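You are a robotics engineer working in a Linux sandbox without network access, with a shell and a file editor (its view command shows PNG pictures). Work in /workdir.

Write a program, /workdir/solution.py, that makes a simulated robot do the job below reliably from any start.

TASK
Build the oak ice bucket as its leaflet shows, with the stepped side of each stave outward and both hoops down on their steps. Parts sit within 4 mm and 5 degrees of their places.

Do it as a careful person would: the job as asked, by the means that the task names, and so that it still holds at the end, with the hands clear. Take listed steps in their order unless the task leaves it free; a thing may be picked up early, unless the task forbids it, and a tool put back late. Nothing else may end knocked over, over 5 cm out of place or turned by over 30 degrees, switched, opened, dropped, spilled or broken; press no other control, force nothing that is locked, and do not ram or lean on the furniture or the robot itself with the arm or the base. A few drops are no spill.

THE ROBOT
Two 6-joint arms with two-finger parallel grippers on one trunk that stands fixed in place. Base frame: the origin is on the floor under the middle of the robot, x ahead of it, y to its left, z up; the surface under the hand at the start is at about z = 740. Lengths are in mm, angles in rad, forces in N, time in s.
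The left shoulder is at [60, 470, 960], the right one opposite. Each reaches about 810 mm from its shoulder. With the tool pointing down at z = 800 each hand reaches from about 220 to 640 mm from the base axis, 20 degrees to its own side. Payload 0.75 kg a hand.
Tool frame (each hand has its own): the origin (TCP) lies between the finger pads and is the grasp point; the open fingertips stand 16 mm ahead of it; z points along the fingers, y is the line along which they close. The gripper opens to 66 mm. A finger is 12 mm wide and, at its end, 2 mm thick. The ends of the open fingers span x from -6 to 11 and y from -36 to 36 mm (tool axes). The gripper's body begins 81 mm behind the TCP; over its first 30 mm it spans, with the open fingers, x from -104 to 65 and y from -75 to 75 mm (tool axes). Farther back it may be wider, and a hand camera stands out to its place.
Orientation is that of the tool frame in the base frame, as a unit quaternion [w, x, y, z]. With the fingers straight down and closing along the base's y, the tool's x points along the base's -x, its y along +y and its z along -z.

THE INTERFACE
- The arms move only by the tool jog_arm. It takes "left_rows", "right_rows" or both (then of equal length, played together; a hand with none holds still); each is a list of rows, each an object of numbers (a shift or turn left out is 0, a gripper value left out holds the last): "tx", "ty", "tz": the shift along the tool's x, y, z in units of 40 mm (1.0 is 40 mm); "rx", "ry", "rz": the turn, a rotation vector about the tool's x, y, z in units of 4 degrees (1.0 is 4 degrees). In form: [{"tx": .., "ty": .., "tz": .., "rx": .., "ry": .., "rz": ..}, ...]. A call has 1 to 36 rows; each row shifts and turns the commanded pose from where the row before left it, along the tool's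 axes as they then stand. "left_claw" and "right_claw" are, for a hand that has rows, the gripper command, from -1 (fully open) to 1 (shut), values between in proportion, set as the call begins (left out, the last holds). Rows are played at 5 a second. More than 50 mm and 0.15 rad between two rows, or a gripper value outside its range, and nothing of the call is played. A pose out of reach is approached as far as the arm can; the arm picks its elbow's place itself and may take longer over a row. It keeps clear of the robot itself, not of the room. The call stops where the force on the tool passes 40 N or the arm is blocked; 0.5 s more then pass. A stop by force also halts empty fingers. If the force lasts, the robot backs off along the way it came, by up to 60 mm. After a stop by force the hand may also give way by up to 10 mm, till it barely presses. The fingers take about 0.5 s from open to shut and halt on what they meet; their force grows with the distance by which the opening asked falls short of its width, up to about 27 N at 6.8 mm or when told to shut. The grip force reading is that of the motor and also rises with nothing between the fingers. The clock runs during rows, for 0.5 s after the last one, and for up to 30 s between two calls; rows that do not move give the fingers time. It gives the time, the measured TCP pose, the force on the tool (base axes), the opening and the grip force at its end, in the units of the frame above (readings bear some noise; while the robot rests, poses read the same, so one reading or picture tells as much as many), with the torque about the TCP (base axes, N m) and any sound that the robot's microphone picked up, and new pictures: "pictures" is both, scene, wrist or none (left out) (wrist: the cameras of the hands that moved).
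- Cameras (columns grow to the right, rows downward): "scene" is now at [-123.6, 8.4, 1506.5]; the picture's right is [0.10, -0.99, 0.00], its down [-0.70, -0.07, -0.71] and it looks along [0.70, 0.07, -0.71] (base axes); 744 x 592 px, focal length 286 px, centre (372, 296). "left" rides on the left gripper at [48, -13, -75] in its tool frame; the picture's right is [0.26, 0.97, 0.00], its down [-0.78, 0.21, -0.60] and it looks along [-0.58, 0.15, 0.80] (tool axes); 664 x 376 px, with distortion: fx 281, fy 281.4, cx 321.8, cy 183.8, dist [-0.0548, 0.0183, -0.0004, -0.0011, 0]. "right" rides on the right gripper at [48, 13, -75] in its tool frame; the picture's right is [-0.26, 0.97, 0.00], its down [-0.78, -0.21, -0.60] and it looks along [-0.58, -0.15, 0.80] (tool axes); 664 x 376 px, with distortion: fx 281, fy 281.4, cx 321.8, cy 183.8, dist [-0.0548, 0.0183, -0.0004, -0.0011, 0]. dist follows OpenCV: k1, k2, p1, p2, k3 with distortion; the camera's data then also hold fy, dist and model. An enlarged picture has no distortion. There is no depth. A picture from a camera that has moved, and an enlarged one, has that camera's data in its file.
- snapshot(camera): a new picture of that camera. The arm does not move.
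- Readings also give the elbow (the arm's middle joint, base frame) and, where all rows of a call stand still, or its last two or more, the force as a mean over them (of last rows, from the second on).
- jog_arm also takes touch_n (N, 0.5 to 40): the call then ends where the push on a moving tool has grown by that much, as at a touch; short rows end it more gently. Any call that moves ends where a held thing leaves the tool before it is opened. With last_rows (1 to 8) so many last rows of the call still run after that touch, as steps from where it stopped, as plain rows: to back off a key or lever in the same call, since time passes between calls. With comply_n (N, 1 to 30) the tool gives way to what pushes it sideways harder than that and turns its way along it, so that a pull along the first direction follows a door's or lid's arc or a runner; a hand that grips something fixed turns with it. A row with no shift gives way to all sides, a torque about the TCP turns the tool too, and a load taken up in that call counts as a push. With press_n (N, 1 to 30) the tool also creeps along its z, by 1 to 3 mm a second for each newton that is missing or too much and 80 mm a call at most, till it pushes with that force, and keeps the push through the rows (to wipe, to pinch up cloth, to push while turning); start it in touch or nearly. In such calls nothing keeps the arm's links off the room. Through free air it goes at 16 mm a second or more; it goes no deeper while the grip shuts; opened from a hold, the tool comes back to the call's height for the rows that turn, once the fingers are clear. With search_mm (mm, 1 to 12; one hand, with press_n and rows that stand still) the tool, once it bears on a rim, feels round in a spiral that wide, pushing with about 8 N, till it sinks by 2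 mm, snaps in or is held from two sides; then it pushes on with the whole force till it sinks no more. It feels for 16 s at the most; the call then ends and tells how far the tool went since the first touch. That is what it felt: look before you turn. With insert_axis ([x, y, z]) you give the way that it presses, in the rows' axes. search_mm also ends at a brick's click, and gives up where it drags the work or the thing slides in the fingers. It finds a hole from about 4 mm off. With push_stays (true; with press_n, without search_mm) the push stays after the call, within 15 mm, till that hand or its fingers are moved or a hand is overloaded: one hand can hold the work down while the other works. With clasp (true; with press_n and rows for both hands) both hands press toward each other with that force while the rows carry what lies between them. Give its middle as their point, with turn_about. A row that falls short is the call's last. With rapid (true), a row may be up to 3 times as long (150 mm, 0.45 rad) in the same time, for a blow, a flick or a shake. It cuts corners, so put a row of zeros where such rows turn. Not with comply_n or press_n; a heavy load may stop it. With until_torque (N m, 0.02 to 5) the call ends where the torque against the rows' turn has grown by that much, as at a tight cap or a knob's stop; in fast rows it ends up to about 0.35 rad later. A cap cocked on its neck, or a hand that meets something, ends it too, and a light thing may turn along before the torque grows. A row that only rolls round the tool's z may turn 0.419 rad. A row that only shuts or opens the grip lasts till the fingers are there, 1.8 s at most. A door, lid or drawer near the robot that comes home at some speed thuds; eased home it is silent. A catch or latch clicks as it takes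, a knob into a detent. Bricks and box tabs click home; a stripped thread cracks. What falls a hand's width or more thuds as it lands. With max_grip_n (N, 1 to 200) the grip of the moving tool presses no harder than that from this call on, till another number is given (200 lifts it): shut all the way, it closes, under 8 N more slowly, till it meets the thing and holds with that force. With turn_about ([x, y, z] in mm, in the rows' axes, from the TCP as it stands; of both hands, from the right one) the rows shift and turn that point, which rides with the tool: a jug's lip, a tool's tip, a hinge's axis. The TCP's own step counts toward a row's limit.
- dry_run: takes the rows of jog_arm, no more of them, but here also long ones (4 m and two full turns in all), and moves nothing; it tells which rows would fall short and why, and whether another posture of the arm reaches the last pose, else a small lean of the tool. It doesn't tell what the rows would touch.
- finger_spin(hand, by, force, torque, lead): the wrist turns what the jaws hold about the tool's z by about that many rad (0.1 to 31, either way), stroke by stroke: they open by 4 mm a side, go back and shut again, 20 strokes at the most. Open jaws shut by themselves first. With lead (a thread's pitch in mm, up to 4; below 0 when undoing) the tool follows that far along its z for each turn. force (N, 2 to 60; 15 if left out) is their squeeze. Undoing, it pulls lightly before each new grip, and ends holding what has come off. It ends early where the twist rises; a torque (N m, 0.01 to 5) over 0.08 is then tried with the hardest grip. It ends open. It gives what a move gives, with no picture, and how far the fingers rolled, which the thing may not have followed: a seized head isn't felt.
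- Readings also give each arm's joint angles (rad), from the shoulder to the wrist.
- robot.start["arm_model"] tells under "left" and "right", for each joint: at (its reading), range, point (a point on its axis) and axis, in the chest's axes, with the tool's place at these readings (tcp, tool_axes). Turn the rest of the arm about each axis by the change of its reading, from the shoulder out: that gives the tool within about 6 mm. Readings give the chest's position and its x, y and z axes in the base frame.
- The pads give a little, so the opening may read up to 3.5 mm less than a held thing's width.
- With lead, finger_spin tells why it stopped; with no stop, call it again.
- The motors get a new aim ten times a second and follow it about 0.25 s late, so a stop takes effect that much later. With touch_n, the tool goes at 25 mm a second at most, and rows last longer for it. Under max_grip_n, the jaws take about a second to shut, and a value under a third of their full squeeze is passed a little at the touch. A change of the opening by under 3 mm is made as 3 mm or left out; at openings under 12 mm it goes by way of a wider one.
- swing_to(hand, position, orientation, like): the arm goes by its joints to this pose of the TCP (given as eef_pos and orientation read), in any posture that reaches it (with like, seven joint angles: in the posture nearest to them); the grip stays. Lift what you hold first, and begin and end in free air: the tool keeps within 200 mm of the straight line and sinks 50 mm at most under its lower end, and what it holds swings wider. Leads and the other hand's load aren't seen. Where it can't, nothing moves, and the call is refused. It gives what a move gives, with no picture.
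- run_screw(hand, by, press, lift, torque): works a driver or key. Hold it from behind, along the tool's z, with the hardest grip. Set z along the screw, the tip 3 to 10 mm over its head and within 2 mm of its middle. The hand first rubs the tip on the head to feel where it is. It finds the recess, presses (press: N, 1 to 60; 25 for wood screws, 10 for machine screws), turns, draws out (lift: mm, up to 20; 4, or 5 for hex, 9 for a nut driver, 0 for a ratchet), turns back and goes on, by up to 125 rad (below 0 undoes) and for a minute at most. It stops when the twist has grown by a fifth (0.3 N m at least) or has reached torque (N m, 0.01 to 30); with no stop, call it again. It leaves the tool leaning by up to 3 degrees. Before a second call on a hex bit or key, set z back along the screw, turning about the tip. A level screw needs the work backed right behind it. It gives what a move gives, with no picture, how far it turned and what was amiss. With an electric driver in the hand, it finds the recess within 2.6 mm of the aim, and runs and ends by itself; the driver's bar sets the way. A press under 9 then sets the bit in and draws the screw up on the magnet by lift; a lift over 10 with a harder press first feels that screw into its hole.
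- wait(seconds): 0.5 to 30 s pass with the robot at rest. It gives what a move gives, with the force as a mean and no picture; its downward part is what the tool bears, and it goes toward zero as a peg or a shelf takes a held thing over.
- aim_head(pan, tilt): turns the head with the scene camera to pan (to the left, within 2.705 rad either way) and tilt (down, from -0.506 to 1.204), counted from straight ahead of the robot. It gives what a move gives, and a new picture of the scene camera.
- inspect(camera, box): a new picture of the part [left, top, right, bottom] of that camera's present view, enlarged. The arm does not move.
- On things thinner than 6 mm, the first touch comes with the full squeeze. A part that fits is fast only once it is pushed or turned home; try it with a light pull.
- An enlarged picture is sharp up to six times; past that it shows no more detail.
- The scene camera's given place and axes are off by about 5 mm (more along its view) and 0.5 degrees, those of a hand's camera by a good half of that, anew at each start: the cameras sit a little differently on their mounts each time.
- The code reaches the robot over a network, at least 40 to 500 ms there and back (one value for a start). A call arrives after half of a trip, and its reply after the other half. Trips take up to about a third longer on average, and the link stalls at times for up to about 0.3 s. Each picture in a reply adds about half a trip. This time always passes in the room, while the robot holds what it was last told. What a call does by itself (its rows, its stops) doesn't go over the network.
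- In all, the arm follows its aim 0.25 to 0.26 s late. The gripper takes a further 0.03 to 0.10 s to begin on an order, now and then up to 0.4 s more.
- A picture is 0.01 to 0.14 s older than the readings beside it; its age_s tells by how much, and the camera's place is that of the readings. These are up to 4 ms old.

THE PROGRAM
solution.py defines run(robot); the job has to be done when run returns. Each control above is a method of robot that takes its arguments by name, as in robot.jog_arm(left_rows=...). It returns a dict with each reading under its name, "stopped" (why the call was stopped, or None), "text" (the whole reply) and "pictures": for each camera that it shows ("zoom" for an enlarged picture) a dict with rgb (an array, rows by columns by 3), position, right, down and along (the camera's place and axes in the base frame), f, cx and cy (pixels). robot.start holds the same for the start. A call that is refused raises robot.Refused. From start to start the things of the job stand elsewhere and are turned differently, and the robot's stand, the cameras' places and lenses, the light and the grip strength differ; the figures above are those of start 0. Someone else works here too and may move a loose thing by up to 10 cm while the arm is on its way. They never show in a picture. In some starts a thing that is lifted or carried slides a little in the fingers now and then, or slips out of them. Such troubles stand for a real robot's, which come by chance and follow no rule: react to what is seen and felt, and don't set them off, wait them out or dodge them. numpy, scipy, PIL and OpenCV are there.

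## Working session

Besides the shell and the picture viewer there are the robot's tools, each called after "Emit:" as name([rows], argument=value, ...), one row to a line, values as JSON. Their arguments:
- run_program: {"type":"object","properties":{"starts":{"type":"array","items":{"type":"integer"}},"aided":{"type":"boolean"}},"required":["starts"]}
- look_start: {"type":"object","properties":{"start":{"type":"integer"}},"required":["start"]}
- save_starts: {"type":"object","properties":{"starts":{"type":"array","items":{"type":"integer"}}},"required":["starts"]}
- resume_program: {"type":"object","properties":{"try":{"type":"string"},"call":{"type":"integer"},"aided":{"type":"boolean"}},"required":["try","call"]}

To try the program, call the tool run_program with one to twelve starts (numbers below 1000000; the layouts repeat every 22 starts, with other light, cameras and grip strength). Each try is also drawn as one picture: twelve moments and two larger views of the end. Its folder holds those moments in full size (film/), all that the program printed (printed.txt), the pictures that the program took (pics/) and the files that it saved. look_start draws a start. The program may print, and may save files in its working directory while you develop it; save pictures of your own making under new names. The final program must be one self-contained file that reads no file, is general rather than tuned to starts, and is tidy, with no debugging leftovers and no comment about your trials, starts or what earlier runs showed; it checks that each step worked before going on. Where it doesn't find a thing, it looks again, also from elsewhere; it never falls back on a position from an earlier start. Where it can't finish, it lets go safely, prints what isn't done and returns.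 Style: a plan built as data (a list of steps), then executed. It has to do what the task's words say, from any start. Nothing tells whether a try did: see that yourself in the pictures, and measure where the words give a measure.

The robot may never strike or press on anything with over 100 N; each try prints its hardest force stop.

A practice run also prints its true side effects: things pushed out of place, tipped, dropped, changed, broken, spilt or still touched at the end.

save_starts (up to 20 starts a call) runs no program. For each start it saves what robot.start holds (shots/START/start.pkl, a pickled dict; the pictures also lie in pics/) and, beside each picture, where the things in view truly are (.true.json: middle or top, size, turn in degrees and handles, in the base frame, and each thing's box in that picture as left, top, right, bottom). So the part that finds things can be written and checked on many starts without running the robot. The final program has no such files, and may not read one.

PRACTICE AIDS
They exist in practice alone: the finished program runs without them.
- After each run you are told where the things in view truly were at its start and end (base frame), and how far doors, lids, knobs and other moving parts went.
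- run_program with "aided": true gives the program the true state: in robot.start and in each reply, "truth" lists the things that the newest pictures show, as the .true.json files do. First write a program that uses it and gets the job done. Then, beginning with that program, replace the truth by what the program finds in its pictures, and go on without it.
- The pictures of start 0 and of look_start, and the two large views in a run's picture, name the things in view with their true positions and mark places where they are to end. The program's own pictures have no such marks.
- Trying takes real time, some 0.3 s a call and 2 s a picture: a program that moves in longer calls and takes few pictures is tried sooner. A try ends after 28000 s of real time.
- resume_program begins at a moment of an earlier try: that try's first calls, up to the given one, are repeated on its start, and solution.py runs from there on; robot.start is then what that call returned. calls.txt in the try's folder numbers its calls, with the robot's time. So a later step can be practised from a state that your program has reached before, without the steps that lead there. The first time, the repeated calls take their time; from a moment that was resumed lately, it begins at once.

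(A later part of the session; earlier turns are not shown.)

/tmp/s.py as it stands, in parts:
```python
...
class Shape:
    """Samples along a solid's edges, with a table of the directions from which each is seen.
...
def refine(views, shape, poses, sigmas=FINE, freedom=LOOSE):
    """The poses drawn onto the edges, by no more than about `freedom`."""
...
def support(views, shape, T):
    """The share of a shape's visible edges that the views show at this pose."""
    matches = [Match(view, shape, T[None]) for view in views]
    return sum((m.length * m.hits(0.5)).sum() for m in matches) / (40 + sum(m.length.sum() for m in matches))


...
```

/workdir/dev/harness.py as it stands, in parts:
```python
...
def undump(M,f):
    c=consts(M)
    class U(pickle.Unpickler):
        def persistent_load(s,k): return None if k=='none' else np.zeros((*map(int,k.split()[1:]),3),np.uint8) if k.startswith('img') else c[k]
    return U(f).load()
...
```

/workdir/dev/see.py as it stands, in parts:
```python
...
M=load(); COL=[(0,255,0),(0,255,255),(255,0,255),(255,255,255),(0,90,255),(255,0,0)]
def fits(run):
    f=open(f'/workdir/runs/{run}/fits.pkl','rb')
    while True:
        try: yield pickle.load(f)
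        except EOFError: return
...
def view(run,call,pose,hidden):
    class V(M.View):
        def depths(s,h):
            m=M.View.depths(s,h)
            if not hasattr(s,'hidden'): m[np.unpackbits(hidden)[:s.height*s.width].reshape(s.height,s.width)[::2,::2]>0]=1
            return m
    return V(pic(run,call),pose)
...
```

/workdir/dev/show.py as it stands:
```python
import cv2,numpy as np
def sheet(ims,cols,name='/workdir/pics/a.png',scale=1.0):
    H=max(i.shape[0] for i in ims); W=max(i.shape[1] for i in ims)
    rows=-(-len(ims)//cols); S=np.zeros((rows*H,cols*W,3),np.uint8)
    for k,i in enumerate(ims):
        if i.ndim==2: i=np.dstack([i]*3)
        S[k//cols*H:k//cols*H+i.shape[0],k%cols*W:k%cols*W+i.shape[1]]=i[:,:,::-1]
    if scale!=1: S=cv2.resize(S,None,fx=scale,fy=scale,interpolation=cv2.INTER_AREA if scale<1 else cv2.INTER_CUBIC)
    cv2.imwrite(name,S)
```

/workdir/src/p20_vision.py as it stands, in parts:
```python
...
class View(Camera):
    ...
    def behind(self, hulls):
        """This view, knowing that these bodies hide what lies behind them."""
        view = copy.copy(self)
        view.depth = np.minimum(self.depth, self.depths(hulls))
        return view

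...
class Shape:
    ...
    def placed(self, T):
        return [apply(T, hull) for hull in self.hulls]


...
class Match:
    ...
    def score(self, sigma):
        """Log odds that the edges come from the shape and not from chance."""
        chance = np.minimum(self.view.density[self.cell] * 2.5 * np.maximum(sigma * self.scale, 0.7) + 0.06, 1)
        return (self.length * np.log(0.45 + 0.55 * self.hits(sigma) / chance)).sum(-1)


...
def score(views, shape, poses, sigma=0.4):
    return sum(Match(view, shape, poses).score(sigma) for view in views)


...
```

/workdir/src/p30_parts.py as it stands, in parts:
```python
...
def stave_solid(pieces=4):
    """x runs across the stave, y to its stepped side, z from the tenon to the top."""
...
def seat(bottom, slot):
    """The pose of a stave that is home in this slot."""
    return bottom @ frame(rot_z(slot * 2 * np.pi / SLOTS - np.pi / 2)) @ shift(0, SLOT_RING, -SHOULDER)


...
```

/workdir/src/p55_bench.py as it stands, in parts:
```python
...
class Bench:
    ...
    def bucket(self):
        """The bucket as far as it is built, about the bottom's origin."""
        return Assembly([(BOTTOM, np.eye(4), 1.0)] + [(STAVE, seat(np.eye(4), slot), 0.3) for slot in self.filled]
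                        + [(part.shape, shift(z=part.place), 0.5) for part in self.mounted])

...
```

View /workdir/pics/a.png

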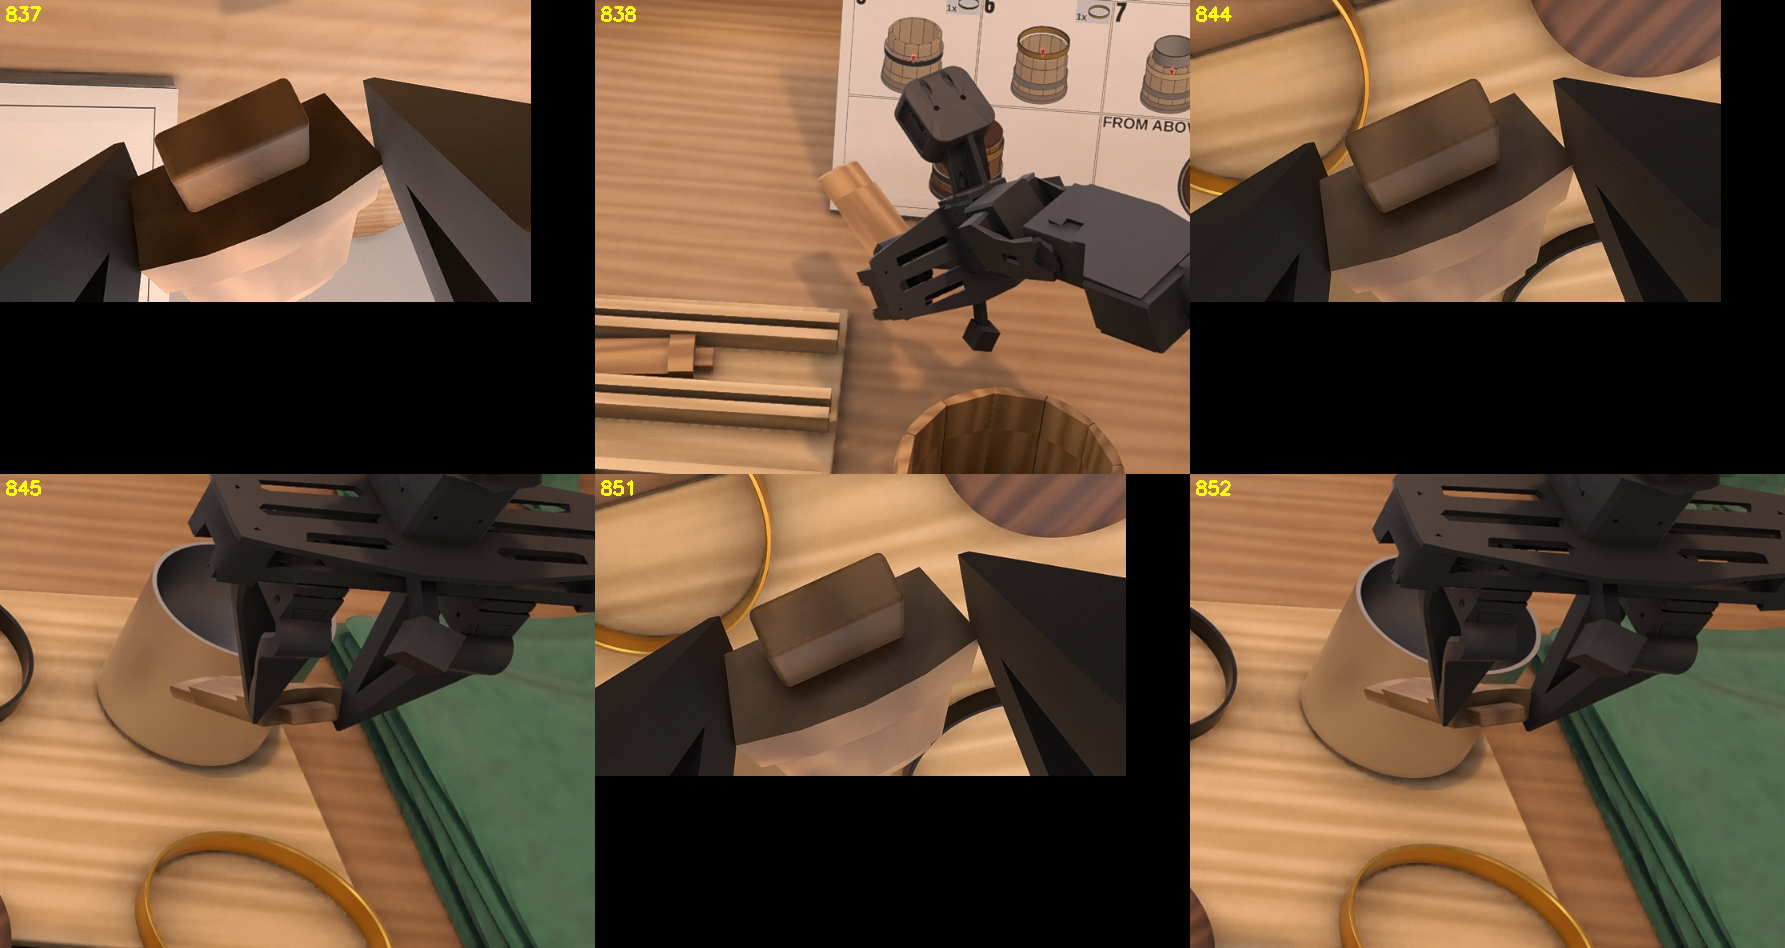

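```bash
cd /workdir/runs; f(){ echo "== $1"; awk -v a=$2 -v b=$3 '$1>=a && $1<=b' 021_start$1/trace.txt | grep -v "ckpt\|bottom \|find_bucket\|choose_stave\|survey\|recover" | cut -c1-165; }; f 19 1236 1275; f 19 1352 1375; f 4 120 129; f 4 342 353; f 10 788 798; f 13 844 854; f 16 330 415 | grep -v "    at " 
```

```text
== 19
1237  1913     reach right [ 0.4 -0.3  0.4  0.2 -0.2 -0.1]
1237  1913     reach right [ 0.4 -0.3  0.4  0.2 -0.2 -0.1]
1238  1915     shut right 2.6
1241  1917   inhand  0.79/132[ 1.6 -2.1 -3.3 -1.   0.7  3.4] 0.74/419[ 1.4 -0.6 -2.7 -1.   0.9  3.4]
1241  1917   held right w2.6 G [-42.2 -56.6  25.3] z [ 4.8 -3.  -8.2] y [5.5 8.3 0.2]
1241  1917 > put_round right black hoop
1248  1927     load_at 3 0.69 [ -2.7   0.9 150.8] n [-0.3  0.6]  b0.73[ 0.5 -0.2 -0.4 -0.1] b0.72[ 0.1  0.1  0.1 -0.2] b0.53[-0.5  0.3  0.2 -0.1]
1253  1930     load_at 3 0.67 [ -1.    3.3 124.8] n [-0.7 -0.4]  b0.79[ 0.7 -0.6 -0.6 -0.1] b0.70[ 0.2  0.1 -0.1  0.2] b0.57[-1.   0.   0.1 -0.1]
1258  1933     load_at 3 0.29 [ -1.3   1.4 117.8] n [-1.  -0.8]  b0.76[ 0.3 -0.9 -1.8 -0. ] b0.69[ 0.1  0.1 -0.  -0.2] b0.55[-0.9 -0.1 -0.1 -0.2]
1258  1933 PRINT black hoop: the black hoop has slid in the fingers 
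1266  1945   inhand  0.70/148[ 0.6  0.3 -0.5  1.8  0.4  0.9] 0.76/767[0.7 0.4 0.4 1.6 0.7 1. ]
1266  1945   held right w3.0 G [-44.1 -55.3  24.3] z [ 4.8 -3.1 -8.2] y [5.8 8.1 0.3]
1266  1945 > mount black hoop
1266  1945 > put_round right black hoop
1273  1956     load_at 3 0.69 [ -1.8   0.5 149.4] n [-0.8  0.3]  b0.73[ 0.5 -0.2 -0.4 -0.1] b0.72[ 0.3  0.2  0.  -0.2] b0.54[-0.5  0.3  0.5 -0.1]
== 19
1355  2055 > take_round steel liner
1355  2055 < round_grip Grip(1.7 right w3/29 z[ 2 -7 -7]) cpu0.5
1358  2062     take_round 0.80 [ 532.7 -242.2  749.4] yaw 2 tilt 1 ny -0.01
1361  2066     reach right [-5.2  1.9  3.8 -0.2  0.3 -0.5]
1362  2067     reach right [-5.1  2.6  5.7 -0.4  0.4 -0.6]
1362  2067 PRINT steel liner: the fingers did not get to the steel liner 
1368  2077 > mount steel liner
1369  2077 > take_round steel liner
1369  2077 < round_grip Grip(1.7 right w3/29 z[ 5 -5 -7]) cpu0.5
1372  2085     take_round 0.81 [ 532.1 -242.   749.2] yaw 2 tilt 0 ny -0.00
1375  2090     reach right [-1.8  0.6 -0.5 -0.1  0.1 -0.1]
1375  2090     reach right [-1.8  0.6 -0.5 -0.1  0.1 -0.1]
== 4
 120   260 > take_stave [536.6 249.1 810.3] yaw 90 tilt 0 ny -0.00 Grip(-2.0 left w8/36 z[  0   3 -10])
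 123   272     close 0.72 187 [-0.4  0.9  1.3 -0.1  0.4 -0.7]
 126   278     reach left [ 1.8  0.9  6.1 -0.4 -0.3  0.1]
 127   280     reach left [ 1.8  0.9  7.9 -0.4 -0.3  0.1]
 129   284 PRINT stave 1: the fingers did not get hold of a stave 
== 4
 344   678     close 0.74 438 [  9.6   1.3 -11.1   1.1   0.4   0. ]
 347   682     close 0.72 370 [ 0.1  0.1  0.2 -0.2 -0.4  0.1]
 350   688     reach left [ 0.3 -0.7 -1.8 -0.1  0.  -0.1]
 350   688     reach left [ 0.3 -0.7  0.  -0.1  0.  -0.1]
 351   691     shut left 5.8
 353   695 PRINT stave 5: the fingers did not get hold of a stave 
== 10
 789  1442 > take_stave [687.3 117.2 749.4] yaw -143 tilt 93 ny -1.00 Grip(2.3 left w35/51 z[ 5 -5 -7])
 792  1452     close 0.73 356 [-0.4 -0.5  0.4 -0.1 -0.3  0.1]
 795  1457     reach left [ 13.5 -10.7  -8.3   1.2   1.4   1.1]
 796  1459     reach left [ 13.5 -10.7  -6.5   1.2   1.4   1.2]
 798  1463 PRINT stave 12: the fingers did not get hold of a stave 
== 13
 848  1550     close 0.88 362 [ 1.7  0.  -3.   1.4  0.2  0.6]
 851  1556     reach right [-4.4 -1.1 -1.1  0.6 -0.3  0.3]
 852  1557     reach right [-5.2 -0.9  0.7  0.2 -0.4 -0. ]
 854  1561 PRINT stave 11: the fingers did not get hold of a stave 
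== 16
 335   530 < line_up 0.99 cpu3.9
 340   547 < lower_in 4.13 cpu0.0
 361   565 < line_up -0.48 cpu3.9
 364   574 < lower_in 5.08 cpu0.0
 389   595 < line_up -2.24 cpu4.7
 391   600 < lower_in 8.52 cpu0.0
 408   615 < line_up -0.27 cpu3.2
 412   629 < lower_in 2.87 cpu0.0
 415   635 PRINT stave 4: the stave did not go into its place 
```

```bash
cd /workdir/runs; awk '$1>=300 && $1<=460' 021_start16/trace.txt | grep -v "ckpt\|bottom \|find_bucket\|choose_stave\|survey\|recover\|reach" | cut -c1-100 | grep -B2 -A1 "lower_in\|seat_st\|held" | head -60; for s in 4 10 11 12 13 14 15 16 19; do echo -n "$s: "; grep "< lower_in" 021_start$s/trace.txt | awk '{printf "%d ", $5}'; echo; done
```

```text
 300   482   inhand  0.57/158[ 3.5 -1.7 -0.   9.2 -0.2  1.5] 0.77/309[ 3.4 -1.6  0.3  9.2 -0.4  1.3]
 300   482   held left w33.0 G [ 2.  -6.9 -1.9] z [-1.7  9.8  0.6] y [ 9.9  1.7 -0.1]
 300   482 > hand_over left ([-0.5 -0.5 52.2] yaw 180 tilt 163 ny 0.00)
--
 309   501     shut right 7.6
 315   508   inhand  0.79/187[ 0.2  0.1 -0.8  0.3 -0.2 -0. ] 0.35/72[ 1.2  0.7  0.3  0.3 -0.3 -0.1]
 315   508   held right w7.6 G [-0.2 -0.9 51.3] z [ 3.   0.1 -9.5] y [-0.  10.   0.1]
 315   508 < regrip (right, 3) cpu1.9
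 315   508 > seat_stave right 3
 319   519     at 2 0.78 tip [-7.4 25.7 42.8] rot [ 1.1  0.1 -0. ]  b0.81[-0.2 -0.2 -0.4 -0.1] b0.72
--
 335   530     at 2 0.62 tip [-0.2  0.3  4.5] rot [-0.1 -1.1  0.5]  b0.82[ 0.2 -0.5 -0.4 -0.1] b0.70
 335   530 < line_up 0.99 cpu3.9
 340   547 < lower_in 4.13 cpu0.0
 342   547     at 2 0.52 tip [ 5.9  1.3 -4.7] rot [ 0.6 -0.3  0.4]  b0.81[ 0.3 -0.6 -0.7 -0.1] b0.69
--
 361   565     at 2 0.59 tip [-0.5  0.   3. ] rot [-0.2 -0.1  0.4]  b0.80[ 0.2 -0.6 -1.  -0. ] b0.72
 361   565 < line_up -0.48 cpu3.9
 364   574 < lower_in 5.08 cpu0.0
 366   574     at 2 0.52 tip [ 8.7  0.1 -3.6] rot [-0.1 -0.2 -0. ]  b0.77[ 0.1 -0.7 -1.   0.2] b0.68
--
 389   595     at 2 0.53 tip [-1.7  0.1  1.3] rot [-0.   0.6  0.1]  b0.76[ 0.6 -1.  -1.2  0.1] b0.74
 389   595 < line_up -2.24 cpu4.7
 391   600 < lower_in 8.52 cpu0.0
 393   600     at 2 0.63 tip [-1.3 -0.5 -5.1] rot [-1.1  0.7  0.5]  b0.82[ 0.7 -0.8 -0.8 -0.1] b0.72
--
 408   615     at 2 0.55 tip [-1.1  0.2  3.2] rot [-0.2 -0.4  0.4]  b0.81[ 0.5 -0.7 -1.2 -0.1] b0.73
 408   615 < line_up -0.27 cpu3.2
 412   629 < lower_in 2.87 cpu0.0
 414   629     at 2 0.60 tip [ 3.7  0.5 -2.5] rot [ 0.3 -0.1 -0.2]  b0.81[ 0.6 -0.5 -0.9 -0.1] b0.72
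 415   635 PRINT stave 4: the stave did not go into its place 
 423   645   inhand  0.76/126[-2.7  0.5  3.3  0.2  2.1  0.1] 0.77/434[-3.8  0.5  2.8  0.2  2.   0.2]
 423   645   held right w7.6 G [-2.4 -0.7 49. ] z [ 5.5 -0.1 -8.3] y [ 0.  10.  -0.1]
 423   645 < regrip (right, 3) cpu0.1
 423   645 > seat_stave right 3
 427   653     at 2 0.78 tip [-7.3 25.2 43.4] rot [ 1.2 -0.6  0.2]  b0.78[ 0.2 -0.2 -1.2 -0.3] b0.76
--
 439   662     at 2 0.64 tip [0.2 0.4 4.1] rot [-0.1 -0.6 -0.4]  b0.79[ 0.1 -0.5 -0.8  0.2] b0.73[ 0
 439   662 < line_up 0.61 cpu3.1
 441   668 < lower_in 15.11 cpu0.0
 443   668     at 2 0.58 tip [  0.7  -0.1 -14.7] rot [-0.5 -0.3  0.5]  b0.80[ 0.1 -0.6 -0.7  0.2] b0
4: 16 14 13 14 15 15 13 14 15 14 15 15 8 9 89 9 
10: 13 14 15 15 15 15 13 13 14 15 15 15 14 11 98 12 
11: 15 15 14 15 13 15 14 13 13 13 14 15 8 7 94 9 
12: 15 15 15 12 14 17 15 13 15 14 14 15 9 9 92 11 
13: 17 14 15 14 13 14 15 15 16 13 11 15 7 10 93 11 
14: 14 15 14 13 14 14 14 15 14 14 15 14 11 9 64 11 
15: 16 12 13 13 13 13 14 16 10 13 13 14 9 8 91 10 
16: 15 15 14 4 5 8 2 15 13 13 15 13 14 13 15 13 8 11 94 11 
19: 14 11 16 15 15 18 14 11 14 13 13 14 10 10 89 11 
```

```bash
cd /workdir/dev; cat > t_count.py <<'EOF'
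from see import *
L,H=M.stave_solid()
lines=[(p,w) for p,w in L if w is None and min(q[2] for q in p)>=57.9]
RIM=M.Shape(lines,H,step=3.0,merge=1.3)
print(len(lines),len(RIM.points))
np.set_printoptions(precision=2)
for run in sys.argv[1:]:
    F=[f for f in fits(run) if f['who']=='part_on_bucket']
    rig,bench,_=undump(M,open(sorted(glob.glob(f'/workdir/runs/{run}/ck/*.pkl'),key=lambda f:int(os.path.basename(f)[:-4]))[-1],'rb'))
    for f in F[:2]:
        V=[view(run,c,pose,h) for c,pose,h in f['views']]
        seats=np.array([M.seat(bench.bottom,k) for k in range(12)])
        out=[]
        for S in seats:
            P=M.refine(V,RIM,S[None],(2,1.2,.8,.5),(1.5,1.5,.5,1e-4,1e-4,1e-4))[0]
            out.append(max(M.support([v],RIM,M.refine([v],RIM,S[None],(2,1.2,.8,.5),(1.5,1.5,.5,1e-4,1e-4,1e-4))[0]) for v in V))
        print(run,f['shape'],np.array(out))
EOF
python t_count.py 021_start11 021_start4 021_start10 021_start12 021_start13 021_start14 021_start15 021_start16 021_start19 019_start3 019_start5 019_start7 2>&1 | tail -30
```

```text
3 34
021_start11 BLACK_HOOP.shape [0.48 0.48 0.45 0.52 0.62 0.65 0.68 0.66 0.62 0.11 0.22 0.51]
021_start11 BRASS_HOOP.shape [0.46 0.46 0.46 0.53 0.63 0.66 0.68 0.67 0.69 0.33 0.53 0.52]
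021_start4 BLACK_HOOP.shape [0.7  0.69 0.66 0.69 0.68 0.47 0.53 0.5  0.48 0.43 0.53 0.67]
021_start4 BRASS_HOOP.shape [0.7  0.69 0.64 0.41 0.67 0.48 0.54 0.52 0.46 0.46 0.56 0.67]
021_start10 BLACK_HOOP.shape [0.67 0.64 0.68 0.67 0.52 0.49 0.42 0.36 0.43 0.56 0.64 0.67]
021_start10 BRASS_HOOP.shape [0.67 0.64 0.68 0.66 0.53 0.49 0.41 0.33 0.41 0.56 0.63 0.67]
021_start12 BLACK_HOOP.shape [0.51 0.51 0.48 0.6  0.66 0.68 0.7  0.69 0.66 0.68 0.62 0.53]
021_start12 BRASS_HOOP.shape [0.48 0.52 0.48 0.61 0.66 0.68 0.7  0.69 0.66 0.68 0.62 0.52]
021_start13 BLACK_HOOP.shape [0.48 0.49 0.46 0.63 0.66 0.67 0.68 0.66 0.68 0.69 0.62 0.55]
021_start13 BRASS_HOOP.shape [0.48 0.47 0.46 0.63 0.66 0.67 0.66 0.37 0.68 0.69 0.64 0.55]
021_start14 BLACK_HOOP.shape [0.46 0.52 0.48 0.59 0.63 0.66 0.69 0.67 0.66 0.68 0.64 0.55]
021_start14 BRASS_HOOP.shape [0.46 0.51 0.49 0.61 0.64 0.66 0.41 0.67 0.66 0.67 0.64 0.54]
021_start15 BLACK_HOOP.shape [0.53 0.49 0.4  0.53 0.64 0.68 0.7  0.67 0.66 0.67 0.56 0.42]
021_start15 BRASS_HOOP.shape [0.52 0.49 0.39 0.54 0.63 0.68 0.69 0.68 0.66 0.66 0.56 0.43]
021_start16 BLACK_HOOP.shape [0.45 0.45 0.43 0.58 0.63 0.66 0.68 0.66 0.66 0.69 0.68 0.45]
021_start16 BRASS_HOOP.shape [0.47 0.46 0.42 0.6  0.25 0.3  0.68 0.66 0.66 0.7  0.69 0.46]
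021_start19 BLACK_HOOP.shape [0.47 0.49 0.42 0.5  0.62 0.64 0.69 0.67 0.66 0.69 0.64 0.54]
021_start19 BRASS_HOOP.shape [0.49 0.5  0.43 0.48 0.63 0.66 0.69 0.67 0.67 0.69 0.55 0.54]
019_start3 BLACK_HOOP.shape [0.46 0.43 0.49 0.52 0.6  0.66 0.68 0.69 0.64 0.69 0.68 0.45]
019_start3 BRASS_HOOP.shape [0.47 0.42 0.5  0.55 0.62 0.67 0.7  0.69 0.64 0.69 0.68 0.42]
019_start5 BLACK_HOOP.shape [0.5  0.47 0.5  0.49 0.59 0.66 0.69 0.69 0.68 0.68 0.68 0.5 ]
019_start5 BRASS_HOOP.shape [0.51 0.47 0.5  0.51 0.62 0.66 0.69 0.69 0.67 0.68 0.68 0.49]
019_start7 BLACK_HOOP.shape [0.62 0.65 0.69 0.7  0.68 0.68 0.69 0.52 0.53 0.52 0.53 0.49]
019_start7 BRASS_HOOP.shape [0.64 0.66 0.69 0.7  0.68 0.68 0.69 0.52 0.52 0.51 0.51 0.49]
```

```bash
cd /workdir/dev; sed -n '/^class Assembly/,/^class Match/p' ../src/p20_vision.py | head -40; cat > t_count.py <<'EOF'
from see import *
np.set_printoptions(precision=0)
for run in sys.argv[1:]:
    F=[f for f in fits(run) if f['who']=='part_on_bucket']
    rig,bench,_=undump(M,open(sorted(glob.glob(f'/workdir/runs/{run}/ck/*.pkl'),key=lambda f:int(os.path.basename(f)[:-4]))[-1],'rb'))
    for n,f in enumerate(F[:2]):
        V=[view(run,c,pose,h) for c,pose,h in f['views']]
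        bench.mounted=M.ROUNDS[:n+1]; t=time.process_time()
        def sc(filled):
            bench.filled=filled; A=bench.bucket()
            return M.score([v.behind(A.placed(bench.bottom)) for v in V],A,bench.bottom[None],1.0)[0]
        full=frozenset(range(12)); s=sc(full)
        print(run,f['shape'][:5],np.array([sc(full-{k})-s for k in range(12)]),'%.1f'%(time.process_time()-t))
EOF
python t_count.py 021_start11 021_start4 021_start10 021_start12 021_start13 021_start14 021_start15 021_start16 021_start19  2>&1 | tail -30
```

```text
class Assembly(Shape):
    """Shapes matched as one; a part is (shape, pose, how much its edges count)."""

    def __init__(self, parts):
        self.parts = parts
        self.points = np.float32(np.concatenate([apply(T, shape.points) for shape, T, _ in parts]))
        self.tangents = np.float32(np.concatenate([shape.tangents @ T[:3, :3].T for shape, T, _ in parts]))
        self.lengths = np.concatenate([shape.lengths * share for shape, _, share in parts])
        self.hulls = [hull for shape, T, _ in parts for hull in shape.placed(T)]

    def visible(self, eyes):
        return np.concatenate([shape.visible(apply(inv(T), eyes)) for shape, T, _ in self.parts], 1)


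class Match:
021_start11 BLACK [-104. -127. -193. -199. -251. -168. -127. -161. -166.   78.  -73. -161.] 1.3
021_start11 BRASS [-134. -136. -183. -238. -263. -138.  -93. -142. -202.   63. -137. -198.] 1.5
021_start4 BLACK [-156. -127. -191. -170. -147. -224. -144. -140. -182. -236. -231. -254.] 1.2
021_start4 BRASS [-129.  -93. -157. -118. -167. -251. -152. -163. -192. -217. -235. -244.] 1.5
021_start10 BLACK [-132. -215. -205. -236. -208. -167. -129. -216. -230. -209. -260. -164.] 1.2
021_start10 BRASS [ -98. -140. -216. -248. -218. -181. -139. -227. -234. -195. -256. -139.] 1.4
021_start12 BLACK [-122. -132. -172. -169. -231. -200. -110. -147. -245. -256. -271. -191.] 1.2
021_start12 BRASS [-118. -142. -163. -158. -229. -164.  -94. -115. -253. -284. -295. -185.] 1.5
021_start13 BLACK [-106. -148. -205. -216. -237. -209. -126. -176. -264. -196. -223. -196.] 1.3
021_start13 BRASS [-150. -170. -190. -213. -258. -175. -105.  -83. -236. -197. -253. -228.] 1.5
021_start14 BLACK [-116. -152. -202. -210. -187. -174. -113. -155. -253. -231. -232. -245.] 1.3
021_start14 BRASS [-149. -186. -195. -219. -214. -175.  -52. -144. -277. -233. -237. -260.] 1.5
021_start15 BLACK [-103. -162. -191. -189. -193. -136. -110. -207. -270. -228. -235. -131.] 1.3
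021_start15 BRASS [-106. -165. -208. -207. -211. -122.  -92. -182. -259. -239. -233. -108.] 1.5
021_start16 BLACK [-146. -167. -210. -229. -280. -213. -115. -133. -220. -185. -196. -209.] 1.2
021_start16 BRASS [-166. -156. -203. -212. -198. -105. -109. -119. -189. -239. -222. -220.] 1.4
021_start19 BLACK [-132. -128. -191. -237. -177. -181. -130. -135. -269. -202. -274. -217.] 1.2
021_start19 BRASS [-136. -149. -200. -224. -186. -140. -109. -119. -261. -205. -226. -234.] 1.4
```

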